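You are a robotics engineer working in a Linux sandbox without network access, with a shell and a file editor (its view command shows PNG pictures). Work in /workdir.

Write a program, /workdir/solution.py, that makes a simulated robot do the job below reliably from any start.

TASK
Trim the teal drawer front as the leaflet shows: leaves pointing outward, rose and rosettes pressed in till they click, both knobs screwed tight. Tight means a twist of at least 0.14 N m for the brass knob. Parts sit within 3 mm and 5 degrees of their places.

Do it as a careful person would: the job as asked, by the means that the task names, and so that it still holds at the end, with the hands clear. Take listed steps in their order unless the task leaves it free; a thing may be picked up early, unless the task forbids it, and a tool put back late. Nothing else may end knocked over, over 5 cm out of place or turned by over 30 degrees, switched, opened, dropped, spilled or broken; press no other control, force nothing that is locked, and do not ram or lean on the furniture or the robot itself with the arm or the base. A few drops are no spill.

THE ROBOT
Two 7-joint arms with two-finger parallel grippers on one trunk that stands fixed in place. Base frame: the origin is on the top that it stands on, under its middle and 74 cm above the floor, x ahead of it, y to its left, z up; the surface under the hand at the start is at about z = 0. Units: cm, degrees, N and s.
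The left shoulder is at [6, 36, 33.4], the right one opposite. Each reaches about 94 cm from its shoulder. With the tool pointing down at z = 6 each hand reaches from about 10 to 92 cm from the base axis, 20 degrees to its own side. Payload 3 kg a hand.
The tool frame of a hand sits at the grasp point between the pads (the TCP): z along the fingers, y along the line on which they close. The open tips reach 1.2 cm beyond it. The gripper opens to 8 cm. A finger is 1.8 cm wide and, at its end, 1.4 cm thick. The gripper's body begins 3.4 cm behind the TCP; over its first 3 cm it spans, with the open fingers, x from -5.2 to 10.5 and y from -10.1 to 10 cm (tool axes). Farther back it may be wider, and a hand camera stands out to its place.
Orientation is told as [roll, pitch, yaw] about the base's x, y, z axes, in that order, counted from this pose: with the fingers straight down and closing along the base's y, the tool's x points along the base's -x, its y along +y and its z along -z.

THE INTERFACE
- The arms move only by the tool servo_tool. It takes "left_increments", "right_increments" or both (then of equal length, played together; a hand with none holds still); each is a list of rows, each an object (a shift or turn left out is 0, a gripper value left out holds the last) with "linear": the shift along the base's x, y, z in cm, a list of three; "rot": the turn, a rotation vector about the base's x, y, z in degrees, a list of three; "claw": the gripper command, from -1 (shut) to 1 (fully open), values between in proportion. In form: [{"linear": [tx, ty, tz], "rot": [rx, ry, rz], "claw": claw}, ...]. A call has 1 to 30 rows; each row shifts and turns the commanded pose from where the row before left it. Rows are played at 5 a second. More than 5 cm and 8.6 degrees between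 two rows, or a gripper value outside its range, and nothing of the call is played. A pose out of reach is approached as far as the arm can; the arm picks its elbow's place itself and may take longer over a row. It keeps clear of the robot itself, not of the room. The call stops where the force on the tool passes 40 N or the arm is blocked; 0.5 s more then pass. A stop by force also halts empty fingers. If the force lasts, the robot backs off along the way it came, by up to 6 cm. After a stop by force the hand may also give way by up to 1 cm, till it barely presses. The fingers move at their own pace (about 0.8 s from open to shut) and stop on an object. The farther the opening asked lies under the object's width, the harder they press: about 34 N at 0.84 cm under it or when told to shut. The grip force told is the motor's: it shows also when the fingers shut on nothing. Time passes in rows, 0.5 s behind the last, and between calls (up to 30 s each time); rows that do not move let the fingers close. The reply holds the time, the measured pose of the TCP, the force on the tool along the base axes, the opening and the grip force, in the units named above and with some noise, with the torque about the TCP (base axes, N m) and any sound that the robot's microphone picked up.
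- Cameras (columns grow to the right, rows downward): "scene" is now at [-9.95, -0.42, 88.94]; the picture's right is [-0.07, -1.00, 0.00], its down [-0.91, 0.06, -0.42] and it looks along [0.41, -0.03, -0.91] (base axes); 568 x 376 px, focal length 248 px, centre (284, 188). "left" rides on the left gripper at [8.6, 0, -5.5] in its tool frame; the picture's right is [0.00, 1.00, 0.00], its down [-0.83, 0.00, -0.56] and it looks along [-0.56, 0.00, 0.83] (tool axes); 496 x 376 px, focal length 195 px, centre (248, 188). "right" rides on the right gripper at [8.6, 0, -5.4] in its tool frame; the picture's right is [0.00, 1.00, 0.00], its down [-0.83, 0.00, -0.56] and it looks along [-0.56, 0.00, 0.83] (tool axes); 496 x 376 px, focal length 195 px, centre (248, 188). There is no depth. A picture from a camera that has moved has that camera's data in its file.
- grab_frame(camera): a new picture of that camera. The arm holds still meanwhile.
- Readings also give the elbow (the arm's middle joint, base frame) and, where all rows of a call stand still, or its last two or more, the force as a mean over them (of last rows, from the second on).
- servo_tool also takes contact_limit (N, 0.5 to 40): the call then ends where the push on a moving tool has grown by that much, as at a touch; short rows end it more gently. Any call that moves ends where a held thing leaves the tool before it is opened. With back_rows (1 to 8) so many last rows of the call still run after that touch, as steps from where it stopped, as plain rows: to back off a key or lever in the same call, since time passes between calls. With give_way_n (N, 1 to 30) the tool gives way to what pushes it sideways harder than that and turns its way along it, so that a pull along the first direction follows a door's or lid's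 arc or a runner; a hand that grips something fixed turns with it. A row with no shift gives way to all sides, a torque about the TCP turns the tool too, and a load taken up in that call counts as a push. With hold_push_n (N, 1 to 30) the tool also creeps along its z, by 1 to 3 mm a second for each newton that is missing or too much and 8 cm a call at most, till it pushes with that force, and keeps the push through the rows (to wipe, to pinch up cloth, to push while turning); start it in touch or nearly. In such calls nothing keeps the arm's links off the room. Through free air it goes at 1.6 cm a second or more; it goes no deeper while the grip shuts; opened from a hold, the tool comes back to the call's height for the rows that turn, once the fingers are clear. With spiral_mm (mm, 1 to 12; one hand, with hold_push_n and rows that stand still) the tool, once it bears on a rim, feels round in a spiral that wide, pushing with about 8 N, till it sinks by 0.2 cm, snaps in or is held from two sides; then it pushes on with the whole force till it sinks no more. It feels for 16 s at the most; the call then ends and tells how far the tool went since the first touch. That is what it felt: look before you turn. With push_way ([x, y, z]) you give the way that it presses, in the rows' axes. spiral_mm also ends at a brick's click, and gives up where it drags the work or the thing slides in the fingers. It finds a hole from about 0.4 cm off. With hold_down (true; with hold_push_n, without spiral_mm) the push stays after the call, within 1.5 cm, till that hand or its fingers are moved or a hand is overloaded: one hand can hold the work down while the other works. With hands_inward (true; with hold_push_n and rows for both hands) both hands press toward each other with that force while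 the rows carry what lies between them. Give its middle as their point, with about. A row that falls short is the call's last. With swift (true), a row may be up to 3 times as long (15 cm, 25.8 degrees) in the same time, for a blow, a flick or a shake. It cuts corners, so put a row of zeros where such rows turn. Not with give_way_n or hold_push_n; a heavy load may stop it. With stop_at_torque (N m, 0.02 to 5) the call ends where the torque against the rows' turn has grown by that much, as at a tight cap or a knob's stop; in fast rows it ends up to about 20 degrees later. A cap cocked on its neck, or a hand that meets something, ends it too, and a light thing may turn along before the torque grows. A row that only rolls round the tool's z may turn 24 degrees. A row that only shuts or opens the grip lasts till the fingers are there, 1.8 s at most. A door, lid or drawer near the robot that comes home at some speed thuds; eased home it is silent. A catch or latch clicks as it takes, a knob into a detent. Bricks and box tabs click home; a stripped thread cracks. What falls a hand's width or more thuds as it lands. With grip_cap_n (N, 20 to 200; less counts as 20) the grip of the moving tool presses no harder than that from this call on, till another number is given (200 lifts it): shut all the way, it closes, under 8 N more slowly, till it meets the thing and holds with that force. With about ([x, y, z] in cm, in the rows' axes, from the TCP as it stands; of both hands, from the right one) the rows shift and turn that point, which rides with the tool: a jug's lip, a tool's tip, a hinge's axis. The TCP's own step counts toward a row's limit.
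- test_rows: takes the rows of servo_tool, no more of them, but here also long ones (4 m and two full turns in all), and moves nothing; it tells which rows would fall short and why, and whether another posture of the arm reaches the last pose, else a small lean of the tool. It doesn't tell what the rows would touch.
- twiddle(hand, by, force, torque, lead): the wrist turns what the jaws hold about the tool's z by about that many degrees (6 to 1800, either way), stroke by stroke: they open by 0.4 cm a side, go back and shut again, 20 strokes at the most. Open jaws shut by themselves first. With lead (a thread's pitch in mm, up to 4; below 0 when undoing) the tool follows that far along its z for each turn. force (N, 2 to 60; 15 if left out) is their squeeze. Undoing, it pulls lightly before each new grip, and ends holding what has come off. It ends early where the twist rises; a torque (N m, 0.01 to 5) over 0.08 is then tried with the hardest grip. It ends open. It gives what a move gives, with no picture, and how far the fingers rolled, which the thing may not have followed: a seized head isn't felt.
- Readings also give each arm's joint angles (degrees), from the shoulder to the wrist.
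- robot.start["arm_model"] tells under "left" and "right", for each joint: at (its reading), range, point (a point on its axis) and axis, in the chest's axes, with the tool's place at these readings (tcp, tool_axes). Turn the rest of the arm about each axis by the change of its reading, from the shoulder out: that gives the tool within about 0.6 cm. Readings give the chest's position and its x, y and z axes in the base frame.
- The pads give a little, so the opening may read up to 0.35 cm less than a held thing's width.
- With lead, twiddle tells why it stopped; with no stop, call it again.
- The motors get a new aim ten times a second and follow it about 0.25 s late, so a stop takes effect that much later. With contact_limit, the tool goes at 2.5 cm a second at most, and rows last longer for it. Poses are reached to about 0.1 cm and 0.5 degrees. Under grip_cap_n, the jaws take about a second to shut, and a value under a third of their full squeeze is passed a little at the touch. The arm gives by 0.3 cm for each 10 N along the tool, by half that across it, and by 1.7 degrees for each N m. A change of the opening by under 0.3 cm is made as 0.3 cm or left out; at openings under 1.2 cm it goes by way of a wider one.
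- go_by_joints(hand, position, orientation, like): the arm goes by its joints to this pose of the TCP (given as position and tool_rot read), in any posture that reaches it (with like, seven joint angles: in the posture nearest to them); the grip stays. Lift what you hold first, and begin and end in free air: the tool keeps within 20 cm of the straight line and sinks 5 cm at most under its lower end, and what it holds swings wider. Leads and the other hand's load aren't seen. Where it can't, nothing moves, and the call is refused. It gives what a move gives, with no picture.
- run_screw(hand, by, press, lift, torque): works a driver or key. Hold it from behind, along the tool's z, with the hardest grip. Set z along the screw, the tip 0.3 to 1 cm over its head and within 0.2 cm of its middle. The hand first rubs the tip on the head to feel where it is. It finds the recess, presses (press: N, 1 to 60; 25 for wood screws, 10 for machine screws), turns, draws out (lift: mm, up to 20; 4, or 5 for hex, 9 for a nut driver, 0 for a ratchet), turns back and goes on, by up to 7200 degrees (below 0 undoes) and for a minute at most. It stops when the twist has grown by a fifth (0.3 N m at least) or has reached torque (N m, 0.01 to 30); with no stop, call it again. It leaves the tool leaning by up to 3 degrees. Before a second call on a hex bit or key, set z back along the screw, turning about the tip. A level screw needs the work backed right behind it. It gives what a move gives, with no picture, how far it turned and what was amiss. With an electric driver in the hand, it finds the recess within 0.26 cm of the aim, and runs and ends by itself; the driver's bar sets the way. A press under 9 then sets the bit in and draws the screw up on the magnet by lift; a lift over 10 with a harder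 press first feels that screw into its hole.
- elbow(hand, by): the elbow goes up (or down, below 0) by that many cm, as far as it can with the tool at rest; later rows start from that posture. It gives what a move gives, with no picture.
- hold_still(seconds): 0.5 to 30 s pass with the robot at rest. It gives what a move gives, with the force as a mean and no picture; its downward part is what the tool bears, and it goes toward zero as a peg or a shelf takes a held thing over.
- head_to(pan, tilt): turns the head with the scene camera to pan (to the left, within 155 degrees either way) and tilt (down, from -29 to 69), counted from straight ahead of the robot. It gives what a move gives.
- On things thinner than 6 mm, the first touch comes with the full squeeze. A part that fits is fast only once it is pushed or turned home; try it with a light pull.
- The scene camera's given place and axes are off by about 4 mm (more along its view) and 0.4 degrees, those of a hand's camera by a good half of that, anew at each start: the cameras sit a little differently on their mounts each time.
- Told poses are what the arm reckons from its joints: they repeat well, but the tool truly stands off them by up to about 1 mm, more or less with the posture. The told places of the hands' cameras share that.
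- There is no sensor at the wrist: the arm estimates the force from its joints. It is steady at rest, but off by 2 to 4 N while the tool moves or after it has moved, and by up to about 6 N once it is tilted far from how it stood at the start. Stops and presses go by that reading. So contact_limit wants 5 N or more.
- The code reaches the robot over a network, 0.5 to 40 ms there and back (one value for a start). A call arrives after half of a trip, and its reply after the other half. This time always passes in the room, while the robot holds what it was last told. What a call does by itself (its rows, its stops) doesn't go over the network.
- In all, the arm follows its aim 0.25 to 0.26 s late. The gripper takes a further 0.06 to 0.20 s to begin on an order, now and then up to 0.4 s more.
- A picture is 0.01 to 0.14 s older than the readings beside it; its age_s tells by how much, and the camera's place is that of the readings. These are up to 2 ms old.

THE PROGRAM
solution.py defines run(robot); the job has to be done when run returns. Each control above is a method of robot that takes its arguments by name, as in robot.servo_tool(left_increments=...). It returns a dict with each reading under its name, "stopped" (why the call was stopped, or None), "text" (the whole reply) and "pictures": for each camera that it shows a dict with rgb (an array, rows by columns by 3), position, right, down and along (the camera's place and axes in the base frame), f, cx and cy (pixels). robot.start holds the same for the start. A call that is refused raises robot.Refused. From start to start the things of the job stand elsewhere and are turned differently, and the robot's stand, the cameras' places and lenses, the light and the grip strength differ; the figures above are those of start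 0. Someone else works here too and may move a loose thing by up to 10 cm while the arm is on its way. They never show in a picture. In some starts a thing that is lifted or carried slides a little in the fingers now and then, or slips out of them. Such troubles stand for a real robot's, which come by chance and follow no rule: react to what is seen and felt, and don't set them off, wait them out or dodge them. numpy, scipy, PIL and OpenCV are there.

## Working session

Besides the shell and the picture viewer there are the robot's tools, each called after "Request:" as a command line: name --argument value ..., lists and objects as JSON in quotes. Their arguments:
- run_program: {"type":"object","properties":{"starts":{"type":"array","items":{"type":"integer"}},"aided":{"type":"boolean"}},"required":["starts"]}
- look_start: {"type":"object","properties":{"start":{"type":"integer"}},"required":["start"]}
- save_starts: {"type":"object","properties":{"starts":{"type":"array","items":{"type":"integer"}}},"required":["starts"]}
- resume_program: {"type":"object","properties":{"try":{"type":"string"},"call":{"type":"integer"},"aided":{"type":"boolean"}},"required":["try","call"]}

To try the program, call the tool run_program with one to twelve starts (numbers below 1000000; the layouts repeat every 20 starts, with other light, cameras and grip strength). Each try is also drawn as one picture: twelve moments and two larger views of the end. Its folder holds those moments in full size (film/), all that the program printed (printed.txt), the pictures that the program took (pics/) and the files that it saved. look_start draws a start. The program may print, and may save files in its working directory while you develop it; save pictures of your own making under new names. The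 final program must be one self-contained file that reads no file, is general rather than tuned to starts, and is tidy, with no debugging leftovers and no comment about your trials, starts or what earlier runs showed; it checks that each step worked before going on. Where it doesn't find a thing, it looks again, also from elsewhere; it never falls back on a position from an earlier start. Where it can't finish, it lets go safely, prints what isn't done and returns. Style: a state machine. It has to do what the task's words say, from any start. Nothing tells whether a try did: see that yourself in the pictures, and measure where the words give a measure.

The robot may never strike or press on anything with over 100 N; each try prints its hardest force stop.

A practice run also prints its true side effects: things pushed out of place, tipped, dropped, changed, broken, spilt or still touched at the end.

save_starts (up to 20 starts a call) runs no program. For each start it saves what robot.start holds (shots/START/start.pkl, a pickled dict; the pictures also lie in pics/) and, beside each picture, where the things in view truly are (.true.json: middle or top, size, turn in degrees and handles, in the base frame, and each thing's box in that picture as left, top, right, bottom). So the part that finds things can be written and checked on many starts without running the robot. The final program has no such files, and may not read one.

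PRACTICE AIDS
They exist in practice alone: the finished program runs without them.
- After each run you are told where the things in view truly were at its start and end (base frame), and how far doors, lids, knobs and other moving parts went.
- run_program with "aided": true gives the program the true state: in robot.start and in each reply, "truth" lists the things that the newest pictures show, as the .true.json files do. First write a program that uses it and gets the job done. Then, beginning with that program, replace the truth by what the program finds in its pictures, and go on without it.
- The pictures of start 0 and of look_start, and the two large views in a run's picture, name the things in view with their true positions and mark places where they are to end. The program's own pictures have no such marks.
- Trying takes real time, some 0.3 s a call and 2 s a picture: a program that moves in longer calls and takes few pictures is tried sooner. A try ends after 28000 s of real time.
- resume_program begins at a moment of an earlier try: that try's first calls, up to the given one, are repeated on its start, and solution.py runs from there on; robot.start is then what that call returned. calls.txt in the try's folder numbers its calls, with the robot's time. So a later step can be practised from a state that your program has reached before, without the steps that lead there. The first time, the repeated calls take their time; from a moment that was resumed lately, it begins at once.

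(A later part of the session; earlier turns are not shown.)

Request:
run_program --starts '[40,41,42,43,44,45,46,47,48,49,51,53]'

```text
start 40: the program ran to its end; ended at 967 s after 415 calls; force stops 0; side effects: none; picture: runs/025_start40/film.png
truly, at the start (base frame, cm): long beaded moulding middle [28.5, 36.0, 3.0], turned 0.0 degrees; long beaded moulding middle [28.5, 31.0, 3.0], turned 0.0 degrees; short beaded moulding middle [24.5, 26.0, 3.0], turned 0.0 degrees; short beaded moulding middle [24.5, 21.0, 3.0], turned 0.0 degrees; cast leaf middle [35.3, 26.0, 2.9], turned 0.0 degrees; cast leaf middle [35.3, 21.0, 2.9], turned 0.0 degrees; small cast rosette middle [20.5, -26.5, 3.3], turned -90.0 degrees; small cast rosette middle [20.5, -33.5, 3.3], turned -90.0 degrees; small cast rosette middle [28.0, -26.5, 3.3], turned -90.0 degrees; large cast rose middle [28.0, -33.5, 3.6], turned -90.0 degrees; brass knob middle [35.5, -26.5, 3.9], turned -90.0 degrees; brass knob middle [35.5, -33.5, 3.9], turned -90.0 degrees; drawer front leaflet middle [61.5, -2.7, 13.3], turned -90.0 degrees; trim carrying board middle [32.5, -2.5, 1.4], turned -90.0 degrees; drawer front middle [26.0, -2.5, 2.4], turned -90.0 degrees
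truly, at the end (base frame, cm): long beaded moulding middle [31.9, -2.5, 3.6], turned -90.0 degrees; long beaded moulding middle [19.9, -2.5, 3.6], turned 90.0 degrees; short beaded moulding middle [25.9, -12.5, 3.6], turned 0.0 degrees; short beaded moulding middle [25.9, 7.5, 3.6], turned -180.0 degrees; cast leaf middle [26.0, 3.0, 3.5], turned 91.0 degrees; cast leaf middle [25.9, -7.9, 3.5], turned -90.0 degrees; small cast rosette middle [20.0, -12.5, 3.9], turned -91.0 degrees; small cast rosette middle [32.0, 7.5, 3.9], turned -90.0 degrees; small cast rosette middle [32.0, -12.5, 3.9], turned -90.0 degrees; small cast rosette middle [20.0, 7.5, 3.9], turned -91.0 degrees; large cast rose middle [26.0, -2.5, 4.2], turned -90.0 degrees; brass knob middle [26.0, 12.7, 4.5], turned -87.0 degrees; brass knob middle [26.0, -17.7, 4.5], turned -90.0 degrees

start 41: the program ran to its end; ended at 1183 s after 517 calls; force stops 0; side effects: none; picture: runs/025_start41/film.png
truly, at the start (base frame, cm): long beaded moulding middle [28.5, 31.0, 3.0], turned 0.0 degrees; long beaded moulding middle [28.5, 26.0, 3.0], turned 0.0 degrees; short beaded moulding middle [24.5, 21.0, 3.0], turned 0.0 degrees; short beaded moulding middle [24.5, 16.0, 3.0], turned 0.0 degrees; cast leaf middle [35.3, 21.0, 2.9], turned 0.0 degrees; cast leaf middle [35.3, 16.0, 2.9], turned 0.0 degrees; small cast rosette middle [20.5, -31.5, 3.3], turned -90.0 degrees; small cast rosette middle [28.0, -31.5, 3.3], turned -90.0 degrees; large cast rose middle [28.0, -38.5, 3.6], turned -90.0 degrees; brass knob middle [35.5, -31.5, 3.9], turned -90.0 degrees; brass knob middle [35.5, -38.5, 3.9], turned -90.0 degrees; drawer front leaflet middle [61.0, -7.5, 13.3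], turned -90.0 degrees; trim carrying board middle [32.5, -7.5, 1.4], turned -90.0 degrees
truly, at the end (base frame, cm): long beaded moulding middle [20.0, -7.4, 3.6], turned -90.0 degrees; long beaded moulding middle [32.0, -7.5, 3.6], turned 90.0 degrees; short beaded moulding middle [26.0, -17.5, 3.6], turned 180.0 degrees; short beaded moulding middle [26.1, 2.5, 3.6], turned -180.0 degrees; cast leaf middle [26.1, -2.0, 3.5], turned 90.0 degrees; cast leaf middle [26.0, -12.9, 3.5], turned -90.0 degrees; small cast rosette middle [20.0, -17.5, 3.9], turned -90.0 degrees; small cast rosette middle [32.0, -17.5, 3.9], turned -90.0 degrees; small cast rosette middle [32.1, 2.5, 3.9], turned -90.0 degrees; small cast rosette middle [20.1, 2.5, 3.9], turned -90.0 degrees; large cast rose middle [26.0, -7.5, 4.2], turned -90.0 degrees; brass knob middle [26.0, -22.7, 4.5], turned -85.0 degrees; brass knob middle [26.1, 7.7, 4.5], turned -121.0 degrees
fasten: the knob does not come tight

start 42: the program ran to its end; ended at 936 s after 414 calls; force stops 0; side effects: none; picture: runs/025_start42/film.png
truly, at the start (base frame, cm): long beaded moulding middle [33.5, 36.0, 3.0], turned 0.0 degrees; long beaded moulding middle [33.5, 31.0, 3.0], turned 0.0 degrees; short beaded moulding middle [29.5, 26.0, 3.0], turned 0.0 degrees; short beaded moulding middle [29.5, 21.0, 3.0], turned 0.0 degrees; cast leaf middle [40.3, 26.0, 2.9], turned 0.0 degrees; cast leaf middle [40.3, 21.0, 2.9], turned 0.0 degrees; small cast rosette middle [25.5, -26.5, 3.3], turned -90.0 degrees; small cast rosette middle [25.5, -33.5, 3.3], turned -90.0 degrees; small cast rosette middle [25.5, -40.5, 3.3], turned -90.0 degrees; small cast rosette middle [33.0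, -26.5, 3.3], turned -90.0 degrees; large cast rose middle [33.0, -33.5, 3.6], turned -90.0 degrees; brass knob middle [40.5, -26.5, 3.9], turned -90.0 degrees; brass knob middle [40.5, -33.5, 3.9], turned -90.0 degrees; drawer front leaflet middle [66.4, -0.3, 13.3], turned -90.0 degrees; trim carrying board middle [37.5, -2.5, 1.4], turned -90.0 degrees; drawer front middle [31.0, -2.5, 2.4], turned -90.0 degrees
truly, at the end (base frame, cm): long beaded moulding middle [37.1, -2.6, 3.6], turned -90.0 degrees; long beaded moulding middle [25.1, -2.6, 3.6], turned -90.0 degrees; short beaded moulding middle [31.0, -12.6, 3.6], turned 0.0 degrees; short beaded moulding middle [31.1, 7.4, 3.6], turned 0.0 degrees; cast leaf middle [31.0, -8.0, 3.5], turned -90.0 degrees; cast leaf middle [31.1, 2.9, 3.5], turned 90.0 degrees; small cast rosette middle [25.1, 7.4, 3.9], turned -91.0 degrees; small cast rosette middle [37.1, 7.4, 3.9], turned -90.0 degrees; small cast rosette middle [37.1, -12.6, 3.9], turned -90.0 degrees; small cast rosette middle [25.1, -12.6, 3.9], turned -90.0 degrees; large cast rose middle [31.1, -2.6, 4.2], turned -90.0 degrees; brass knob middle [31.1, -17.8, 4.5], turned -83.0 degrees; brass knob middle [31.1, 12.6, 4.5], turned -84.0 degrees

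start 43: the program ran to its end; ended at 994 s after 441 calls; force stops 0; side effects: none; picture: runs/025_start43/film.png
truly, at the start (base frame, cm): long beaded moulding middle [28.5, 41.0, 3.0], turned 0.0 degrees; long beaded moulding middle [28.5, 36.0, 3.0], turned 0.0 degrees; short beaded moulding middle [24.5, 31.0, 3.0], turned 0.0 degrees; short beaded moulding middle [24.5, 26.0, 3.0], turned 0.0 degrees; cast leaf middle [35.3, 31.0, 2.9], turned 0.0 degrees; cast leaf middle [35.3, 26.0, 2.9], turned 0.0 degrees; small cast rosette middle [20.5, -21.5, 3.3], turned -90.0 degrees; small cast rosette middle [20.5, -28.5, 3.3], turned -90.0 degrees; small cast rosette middle [20.5, -35.5, 3.3], turned -90.0 degrees; small cast rosette middle [28.0, -21.5, 3.3], turned -90.0 degrees; large cast rose middle [28.0, -28.5, 3.6], turned -90.0 degrees; brass knob middle [35.5, -21.5, 3.9], turned -90.0 degrees; brass knob middle [35.5, -28.5, 3.9], turned -90.0 degrees; drawer front leaflet middle [61.4, 1.4, 13.3], turned -91.0 degrees; trim carrying board middle [32.5, 2.5, 1.4], turned -90.0 degrees; drawer front middle [26.0, 2.5, 2.4], turned -90.0 degrees
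truly, at the end (base frame, cm): long beaded moulding middle [32.1, 2.5, 3.6], turned -90.0 degrees; long beaded moulding middle [20.1, 2.5, 3.6], turned 90.0 degrees; short beaded moulding middle [26.1, 12.5, 3.6], turned 0.0 degrees; short beaded moulding middle [26.1, -7.5, 3.6], turned 0.0 degrees; cast leaf middle [26.1, -3.0, 3.5], turned -90.0 degrees; cast leaf middle [26.1, 7.9, 3.5], turned 90.0 degrees; small cast rosette middle [20.1, 12.4, 3.9], turned -91.0 degrees; small cast rosette middle [32.1, 12.4, 3.9], turned -91.0 degrees; small cast rosette middle [32.1, -7.6, 3.9], turned -90.0 degrees; small cast rosette middle [20.1, -7.6, 3.9], turned -90.0 degrees; large cast rose middle [26.1, 2.4, 4.2], turned -90.0 degrees; brass knob middle [26.1, -12.8, 4.5], turned -83.0 degrees; brass knob middle [26.1, 17.6, 4.5], turned -89.0 degrees

start 44: the program ran to its end; ended at 893 s after 405 calls; force stops 0; side effects: none; picture: runs/025_start44/film.png
truly, at the start (base frame, cm): long beaded moulding middle [33.5, 46.0, 3.0], turned 0.0 degrees; long beaded moulding middle [33.5, 41.0, 3.0], turned 0.0 degrees; short beaded moulding middle [29.5, 36.0, 3.0], turned 0.0 degrees; short beaded moulding middle [29.5, 31.0, 3.0], turned 0.0 degrees; cast leaf middle [40.4, 36.0, 2.9], turned 0.0 degrees; cast leaf middle [40.4, 31.0, 2.9], turned 0.0 degrees; small cast rosette middle [25.5, -16.5, 3.3], turned -90.0 degrees; small cast rosette middle [25.5, -23.5, 3.3], turned -90.0 degrees; small cast rosette middle [25.5, -30.5, 3.3], turned -90.0 degrees; small cast rosette middle [33.0, -16.5, 3.3], turned -90.0 degrees; large cast rose middle [33.0, -23.5, 3.6], turned -90.0 degrees; brass knob middle [40.5, -16.5, 3.9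], turned -90.0 degrees; brass knob middle [40.5, -23.5, 3.9], turned -90.0 degrees; drawer front leaflet middle [66.0, 7.5, 13.3], turned -90.0 degrees; trim carrying board middle [37.5, 7.5, 1.4], turned -90.0 degrees; drawer front middle [31.0, 7.5, 2.4], turned -90.0 degrees
truly, at the end (base frame, cm): long beaded moulding middle [37.0, 7.6, 3.6], turned -90.0 degrees; long beaded moulding middle [25.0, 7.6, 3.6], turned 90.0 degrees; short beaded moulding middle [31.0, -2.4, 3.6], turned 180.0 degrees; short beaded moulding middle [31.1, 17.6, 3.6], turned 180.0 degrees; cast leaf middle [31.1, 13.0, 3.5], turned 89.0 degrees; cast leaf middle [31.0, 2.1, 3.5], turned -90.0 degrees; small cast rosette middle [25.0, -2.4, 3.9], turned -90.0 degrees; small cast rosette middle [37.1, 17.5, 3.9], turned -90.0 degrees; small cast rosette middle [37.0, -2.5, 3.9], turned -90.0 degrees; small cast rosette middle [25.1, 17.6, 3.9], turned -91.0 degrees; large cast rose middle [31.0, 7.5, 4.2], turned -90.0 degrees; brass knob middle [31.0, -7.7, 4.5], turned -86.0 degrees; brass knob middle [31.1, 22.7, 4.5], turned -86.0 degrees

start 45: the program ran to its end; ended at 937 s after 411 calls; force stops 0; side effects: none; picture: runs/025_start45/film.png
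truly, at the start (base frame, cm): long beaded moulding middle [33.5, 41.0, 3.0], turned 0.0 degrees; long beaded moulding middle [33.5, 36.0, 3.0], turned 0.0 degrees; short beaded moulding middle [29.5, 31.0, 3.0], turned 0.0 degrees; short beaded moulding middle [29.5, 26.0, 3.0], turned 0.0 degrees; cast leaf middle [40.3, 31.0, 2.9], turned 0.0 degrees; cast leaf middle [40.3, 26.0, 2.9], turned 0.0 degrees; small cast rosette middle [25.5, -21.5, 3.3], turned -90.0 degrees; small cast rosette middle [25.5, -28.5, 3.3], turned -90.0 degrees; small cast rosette middle [25.5, -35.5, 3.3], turned -90.0 degrees; small cast rosette middle [33.0, -21.5, 3.3], turned -90.0 degrees; large cast rose middle [33.0, -28.5, 3.6], turned -90.0 degrees; brass knob middle [40.5, -21.5, 3.9], turned -90.0 degrees; brass knob middle [40.5, -28.5, 3.9], turned -90.0 degrees; drawer front leaflet middle [66.0, 2.5, 13.3], turned -90.0 degrees; trim carrying board middle [37.5, 2.5, 1.4], turned -90.0 degrees; drawer front middle [31.0, 2.5, 2.4], turned -90.0 degrees
truly, at the end (base frame, cm): long beaded moulding middle [37.0, 2.4, 3.6], turned -90.0 degrees; long beaded moulding middle [25.0, 2.4, 3.6], turned -90.0 degrees; short beaded moulding middle [31.0, -7.6, 3.6], turned -180.0 degrees; short beaded moulding middle [31.0, 12.4, 3.6], turned 180.0 degrees; cast leaf middle [31.0, -3.0, 3.5], turned -91.0 degrees; cast leaf middle [31.0, 7.9, 3.5], turned 90.0 degrees; small cast rosette middle [37.0, 12.4, 3.9], turned -90.0 degrees; small cast rosette middle [25.0, -7.6, 3.9], turned -90.0 degrees; small cast rosette middle [37.0, -7.6, 3.9], turned -90.0 degrees; small cast rosette middle [25.0, 12.4, 3.9], turned -90.0 degrees; large cast rose middle [31.0, 2.4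, 4.2], turned -90.0 degrees; brass knob middle [31.0, 17.6, 4.5], turned -83.0 degrees; brass knob middle [31.0, -12.8, 4.5], turned -83.0 degrees

start 46: the program ran to its end; ended at 1098 s after 471 calls; force stops 0; side effects: none; picture: runs/025_start46/film.png
truly, at the start (base frame, cm): long beaded moulding middle [33.5, 31.0, 3.0], turned 0.0 degrees; long beaded moulding middle [33.5, 26.0, 3.0], turned 0.0 degrees; short beaded moulding middle [29.5, 21.0, 3.0], turned 0.0 degrees; short beaded moulding middle [29.5, 16.0, 3.0], turned 0.0 degrees; cast leaf middle [40.3, 21.0, 2.9], turned 0.0 degrees; cast leaf middle [40.3, 16.0, 2.9], turned 0.0 degrees; small cast rosette middle [25.5, -31.5, 3.3], turned -90.0 degrees; small cast rosette middle [25.5, -38.5, 3.3], turned -90.0 degrees; small cast rosette middle [25.5, -45.5, 3.3], turned -90.0 degrees; small cast rosette middle [33.0, -31.5, 3.3], turned -90.0 degrees; large cast rose middle [33.0, -38.5, 3.6], turned -90.0 degrees; brass knob middle [40.5, -31.5, 3.9], turned -90.0 degrees; brass knob middle [40.5, -38.5, 3.9], turned -90.0 degrees; drawer front leaflet middle [66.0, -7.5, 13.3], turned -90.0 degrees; trim carrying board middle [37.5, -7.5, 1.4], turned -90.0 degrees; drawer front middle [31.0, -7.5, 2.4], turned -90.0 degrees
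truly, at the end (base frame, cm): long beaded moulding middle [37.0, -7.6, 3.6], turned 90.0 degrees; long beaded moulding middle [25.0, -7.5, 3.6], turned 90.0 degrees; short beaded moulding middle [31.1, 2.5, 3.6], turned 0.0 degrees; short beaded moulding middle [30.9, -17.6, 3.6], turned 180.0 degrees; cast leaf middle [31.0, -13.0, 3.5], turned -91.0 degrees; cast leaf middle [31.0, -2.1, 3.5], turned 90.0 degrees; small cast rosette middle [25.0, -17.5, 3.9], turned -89.0 degrees; small cast rosette middle [37.0, -17.6, 3.9], turned -90.0 degrees; small cast rosette middle [37.1, 2.4, 3.9], turned -90.0 degrees; small cast rosette middle [25.1, 2.5, 3.9], turned -89.0 degrees; large cast rose middle [31.0, -7.5, 4.2], turned -89.0 degrees; brass knob middle [30.9, -22.7, 4.5], turned -136.0 degrees; brass knob middle [31.1, 7.7, 4.5], turned -86.0 degrees
fasten: the knob does not come tight

start 47: the program ran to its end; ended at 939 s after 404 calls; force stops 0; side effects: none; picture: runs/025_start47/film.png
truly, at the start (base frame, cm): long beaded moulding middle [33.5, 36.0, 3.0], turned 0.0 degrees; long beaded moulding middle [33.5, 31.0, 3.0], turned 0.0 degrees; short beaded moulding middle [29.5, 26.0, 3.0], turned 0.0 degrees; short beaded moulding middle [29.5, 21.0, 3.0], turned 0.0 degrees; cast leaf middle [40.3, 26.0, 2.9], turned 0.0 degrees; cast leaf middle [40.3, 21.0, 2.9], turned 0.0 degrees; small cast rosette middle [25.5, -26.5, 3.3], turned -90.0 degrees; small cast rosette middle [25.5, -33.5, 3.3], turned -90.0 degrees; small cast rosette middle [25.5, -40.5, 3.3], turned -90.0 degrees; small cast rosette middle [33.0, -26.5, 3.3], turned -90.0 degrees; large cast rose middle [33.0, -33.5, 3.6], turned -90.0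 degrees; brass knob middle [40.5, -26.5, 3.9], turned -90.0 degrees; brass knob middle [40.5, -33.5, 3.9], turned -90.0 degrees; drawer front leaflet middle [66.0, -2.5, 13.3], turned -90.0 degrees
truly, at the end (base frame, cm): long beaded moulding middle [37.0, -2.6, 3.6], turned 90.0 degrees; long beaded moulding middle [25.0, -2.5, 3.6], turned 90.0 degrees; short beaded moulding middle [31.1, 7.4, 3.6], turned 180.0 degrees; short beaded moulding middle [30.9, -12.6, 3.6], turned 180.0 degrees; cast leaf middle [31.1, 2.9, 3.5], turned 90.0 degrees; cast leaf middle [31.0, -8.0, 3.5], turned -90.0 degrees; small cast rosette middle [25.0, -12.5, 3.9], turned -91.0 degrees; small cast rosette middle [37.1, 7.4, 3.9], turned -91.0 degrees; small cast rosette middle [37.0, -12.6, 3.9], turned -90.0 degrees; small cast rosette middle [25.1, 7.5, 3.9], turned -91.0 degrees; large cast rose middle [31.0, -2.5, 4.2], turned -90.0 degrees; brass knob middle [30.9, -17.7, 4.5], turned -86.0 degrees; brass knob middle [31.1, 12.7, 4.5], turned -90.0 degrees

start 48: the program ran to its end; ended at 1277 s after 604 calls; force stops 0; side effects: none; picture: runs/025_start48/film.png
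truly, at the start (base frame, cm): long beaded moulding middle [28.5, 36.0, 3.0], turned 0.0 degrees; long beaded moulding middle [28.5, 31.0, 3.0], turned 0.0 degrees; short beaded moulding middle [24.5, 26.0, 3.0], turned 0.0 degrees; short beaded moulding middle [24.5, 21.0, 3.0], turned 0.0 degrees; cast leaf middle [35.4, 26.0, 2.9], turned 0.0 degrees; cast leaf middle [35.4, 21.0, 2.9], turned 0.0 degrees; small cast rosette middle [20.5, -26.5, 3.3], turned -90.0 degrees; small cast rosette middle [20.5, -33.5, 3.3], turned -90.0 degrees; small cast rosette middle [28.0, -26.5, 3.3], turned -90.0 degrees; large cast rose middle [28.0, -33.5, 3.6], turned -90.0 degrees; brass knob middle [35.5, -26.5, 3.9], turned -90.0 degrees; brass knob middle [35.5, -33.5, 3.9], turned -90.0 degrees; drawer front leaflet middle [61.0, -2.5, 13.3], turned -90.0 degrees
truly, at the end (base frame, cm): long beaded moulding middle [32.1, -2.6, 3.6], turned 90.0 degrees; long beaded moulding middle [20.1, -2.6, 3.6], turned 90.0 degrees; short beaded moulding middle [26.0, -12.6, 3.6], turned 0.0 degrees; short beaded moulding middle [26.1, 7.4, 3.6], turned 180.0 degrees; cast leaf middle [26.1, 2.9, 3.5], turned 90.0 degrees; cast leaf middle [26.0, -8.0, 3.5], turned -90.0 degrees; small cast rosette middle [20.1, -12.6, 3.9], turned -91.0 degrees; small cast rosette middle [32.1, 7.4, 3.9], turned -90.0 degrees; small cast rosette middle [32.1, -12.6, 3.9], turned -90.0 degrees; small cast rosette middle [20.1, 7.4, 3.9], turned -90.0 degrees; large cast rose middle [26.1, -2.6, 4.2], turned -45.0 degrees; brass knob middle [26.0, -17.8, 4.5], turned -85.0 degrees; brass knob middle [26.1, 12.6, 4.5], turned -7.0 degrees
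lift: the part slipped out of the left hand
lift: the part slipped out of the left hand
insert: the left arm falls short of [ 26. -18.   7.]

start 49: the program ran to its end; ended at 900 s after 402 calls; force stops 0; side effects: none; picture: runs/025_start49/film.png
truly, at the start (base frame, cm): long beaded moulding middle [33.5, 46.0, 3.0], turned 0.0 degrees; long beaded moulding middle [33.5, 41.0, 3.0], turned 0.0 degrees; short beaded moulding middle [29.5, 36.0, 3.0], turned 0.0 degrees; short beaded moulding middle [29.5, 31.0, 3.0], turned 0.0 degrees; cast leaf middle [40.4, 36.0, 2.9], turned 0.0 degrees; cast leaf middle [40.4, 31.0, 2.9], turned 0.0 degrees; small cast rosette middle [25.5, -16.5, 3.3], turned -90.0 degrees; small cast rosette middle [25.5, -23.5, 3.3], turned -90.0 degrees; small cast rosette middle [25.5, -30.5, 3.3], turned -90.0 degrees; small cast rosette middle [33.0, -16.5, 3.3], turned -90.0 degrees; large cast rose middle [33.0, -23.5, 3.6], turned -90.0 degrees; brass knob middle [40.5, -16.5, 3.9], turned -90.0 degrees; brass knob middle [40.5, -23.5, 3.9], turned -90.0 degrees; drawer front leaflet middle [66.0, 7.5, 13.3], turned -90.0 degrees; trim carrying board middle [37.5, 7.5, 1.4], turned -90.0 degrees; drawer front middle [31.0, 7.5, 2.4], turned -90.0 degrees
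truly, at the end (base frame, cm): long beaded moulding middle [37.0, 7.5, 3.6], turned -90.0 degrees; long beaded moulding middle [25.0, 7.6, 3.6], turned 90.0 degrees; short beaded moulding middle [31.0, -2.5, 3.6], turned -1.0 degrees; short beaded moulding middle [31.1, 17.5, 3.6], turned 180.0 degrees; cast leaf middle [31.0, 13.0, 3.5], turned 90.0 degrees; cast leaf middle [31.0, 2.1, 3.5], turned -90.0 degrees; small cast rosette middle [25.0, -2.4, 3.9], turned -90.0 degrees; small cast rosette middle [37.1, 17.5, 3.9], turned -90.0 degrees; small cast rosette middle [37.0, -2.5, 3.9], turned -91.0 degrees; small cast rosette middle [25.1, 17.6, 3.9], turned -91.0 degrees; large cast rose middle [31.0, 7.5, 4.2], turned -90.0 degrees; brass knob middle [30.9, -7.7, 4.5], turned -88.0 degrees; brass knob middle [31.1, 22.7, 4.5], turned -86.0 degrees

start 51: the program ran to its end; ended at 941 s after 400 calls; force stops 0; side effects: none; picture: runs/025_start51/film.png
truly, at the start (base frame, cm): long beaded moulding middle [33.5, 31.0, 3.0], turned 0.0 degrees; long beaded moulding middle [33.5, 26.0, 3.0], turned 0.0 degrees; short beaded moulding middle [29.5, 21.0, 3.0], turned 0.0 degrees; short beaded moulding middle [29.5, 16.0, 3.0], turned 0.0 degrees; cast leaf middle [40.3, 21.0, 2.9], turned 0.0 degrees; cast leaf middle [40.3, 16.0, 2.9], turned 0.0 degrees; small cast rosette middle [25.5, -31.5, 3.3], turned -90.0 degrees; small cast rosette middle [25.5, -38.5, 3.3], turned -90.0 degrees; small cast rosette middle [33.0, -31.5, 3.3], turned -90.0 degrees; large cast rose middle [33.0, -38.5, 3.6], turned -90.0 degrees; brass knob middle [40.5, -31.5, 3.9], turned -90.0 degrees; brass knob middle [40.5, -38.5, 3.9], turned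 -90.0 degrees; drawer front leaflet middle [66.0, -7.5, 13.3], turned -90.0 degrees; trim carrying board middle [37.5, -7.5, 1.4], turned -90.0 degrees; drawer front middle [31.0, -7.5, 2.4], turned -90.0 degrees
truly, at the end (base frame, cm): long beaded moulding middle [37.0, -7.6, 3.6], turned -90.0 degrees; long beaded moulding middle [25.0, -7.5, 3.6], turned -90.0 degrees; short beaded moulding middle [31.0, 2.5, 3.6], turned 0.0 degrees; short beaded moulding middle [30.9, -17.5, 3.6], turned -180.0 degrees; cast leaf middle [31.0, -13.0, 3.5], turned -90.0 degrees; cast leaf middle [31.1, -2.1, 3.5], turned 90.0 degrees; small cast rosette middle [25.0, -17.5, 3.9], turned -90.0 degrees; small cast rosette middle [37.0, -17.6, 3.9], turned -90.0 degrees; small cast rosette middle [37.1, 2.4, 3.9], turned -90.0 degrees; small cast rosette middle [25.1, 2.5, 3.9], turned -90.0 degrees; large cast rose middle [31.0, -7.5, 4.2], turned -90.0 degrees; brass knob middle [30.9, -22.7, 4.5], turned -84.0 degrees; brass knob middle [31.1, 7.7, 4.5], turned -91.0 degrees

start 53: the program ran to its end; ended at 1504 s after 680 calls; force stops 0; side effects: none; picture: runs/025_start53/film.png
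truly, at the start (base frame, cm): long beaded moulding middle [28.5, 36.0, 3.0], turned 0.0 degrees; long beaded moulding middle [28.5, 31.0, 3.0], turned 0.0 degrees; short beaded moulding middle [24.5, 26.0, 3.0], turned 0.0 degrees; short beaded moulding middle [24.5, 21.0, 3.0], turned 0.0 degrees; cast leaf middle [35.3, 26.0, 2.9], turned 0.0 degrees; cast leaf middle [35.3, 21.0, 2.9], turned 0.0 degrees; small cast rosette middle [20.5, -26.5, 3.3], turned -90.0 degrees; small cast rosette middle [20.5, -33.5, 3.3], turned -90.0 degrees; small cast rosette middle [28.0, -26.5, 3.3], turned -90.0 degrees; large cast rose middle [28.0, -33.5, 3.6], turned -90.0 degrees; brass knob middle [35.5, -26.5, 3.9], turned -90.0 degrees; brass knob middle [35.5, -33.5, 3.9], turned -90.0 degrees; drawer front leaflet middle [61.0, -2.5, 13.3], turned -90.0 degrees; trim carrying board middle [32.5, -2.5, 1.4], turned -90.0 degrees
truly, at the end (base frame, cm): long beaded moulding middle [32.0, -2.6, 3.6], turned -90.0 degrees; long beaded moulding middle [20.0, -2.5, 3.6], turned -90.0 degrees; short beaded moulding middle [26.0, -12.5, 3.6], turned 0.0 degrees; short beaded moulding middle [26.1, 7.5, 3.6], turned 180.0 degrees; cast leaf middle [26.0, -8.0, 3.5], turned -90.0 degrees; cast leaf middle [26.1, 2.9, 3.5], turned 90.0 degrees; small cast rosette middle [20.0, -12.5, 3.9], turned -91.0 degrees; small cast rosette middle [32.1, 7.4, 3.9], turned -46.0 degrees; small cast rosette middle [32.0, -12.6, 3.9], turned -90.0 degrees; small cast rosette middle [20.1, 7.5, 3.9], turned -136.0 degrees; large cast rose middle [26.0, -2.5, 4.2], turned -91.0 degrees; brass knob middle [25.9, -17.7, 4.5], turned -90.0 degrees; brass knob middle [26.1, 12.7, 4.5],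 turned -87.0 degrees
carry: the part slipped out of the right hand
carry: the part slipped out of the left hand
grasp: the fingers missed the rosette
lift: the part slipped out of the right hand
```

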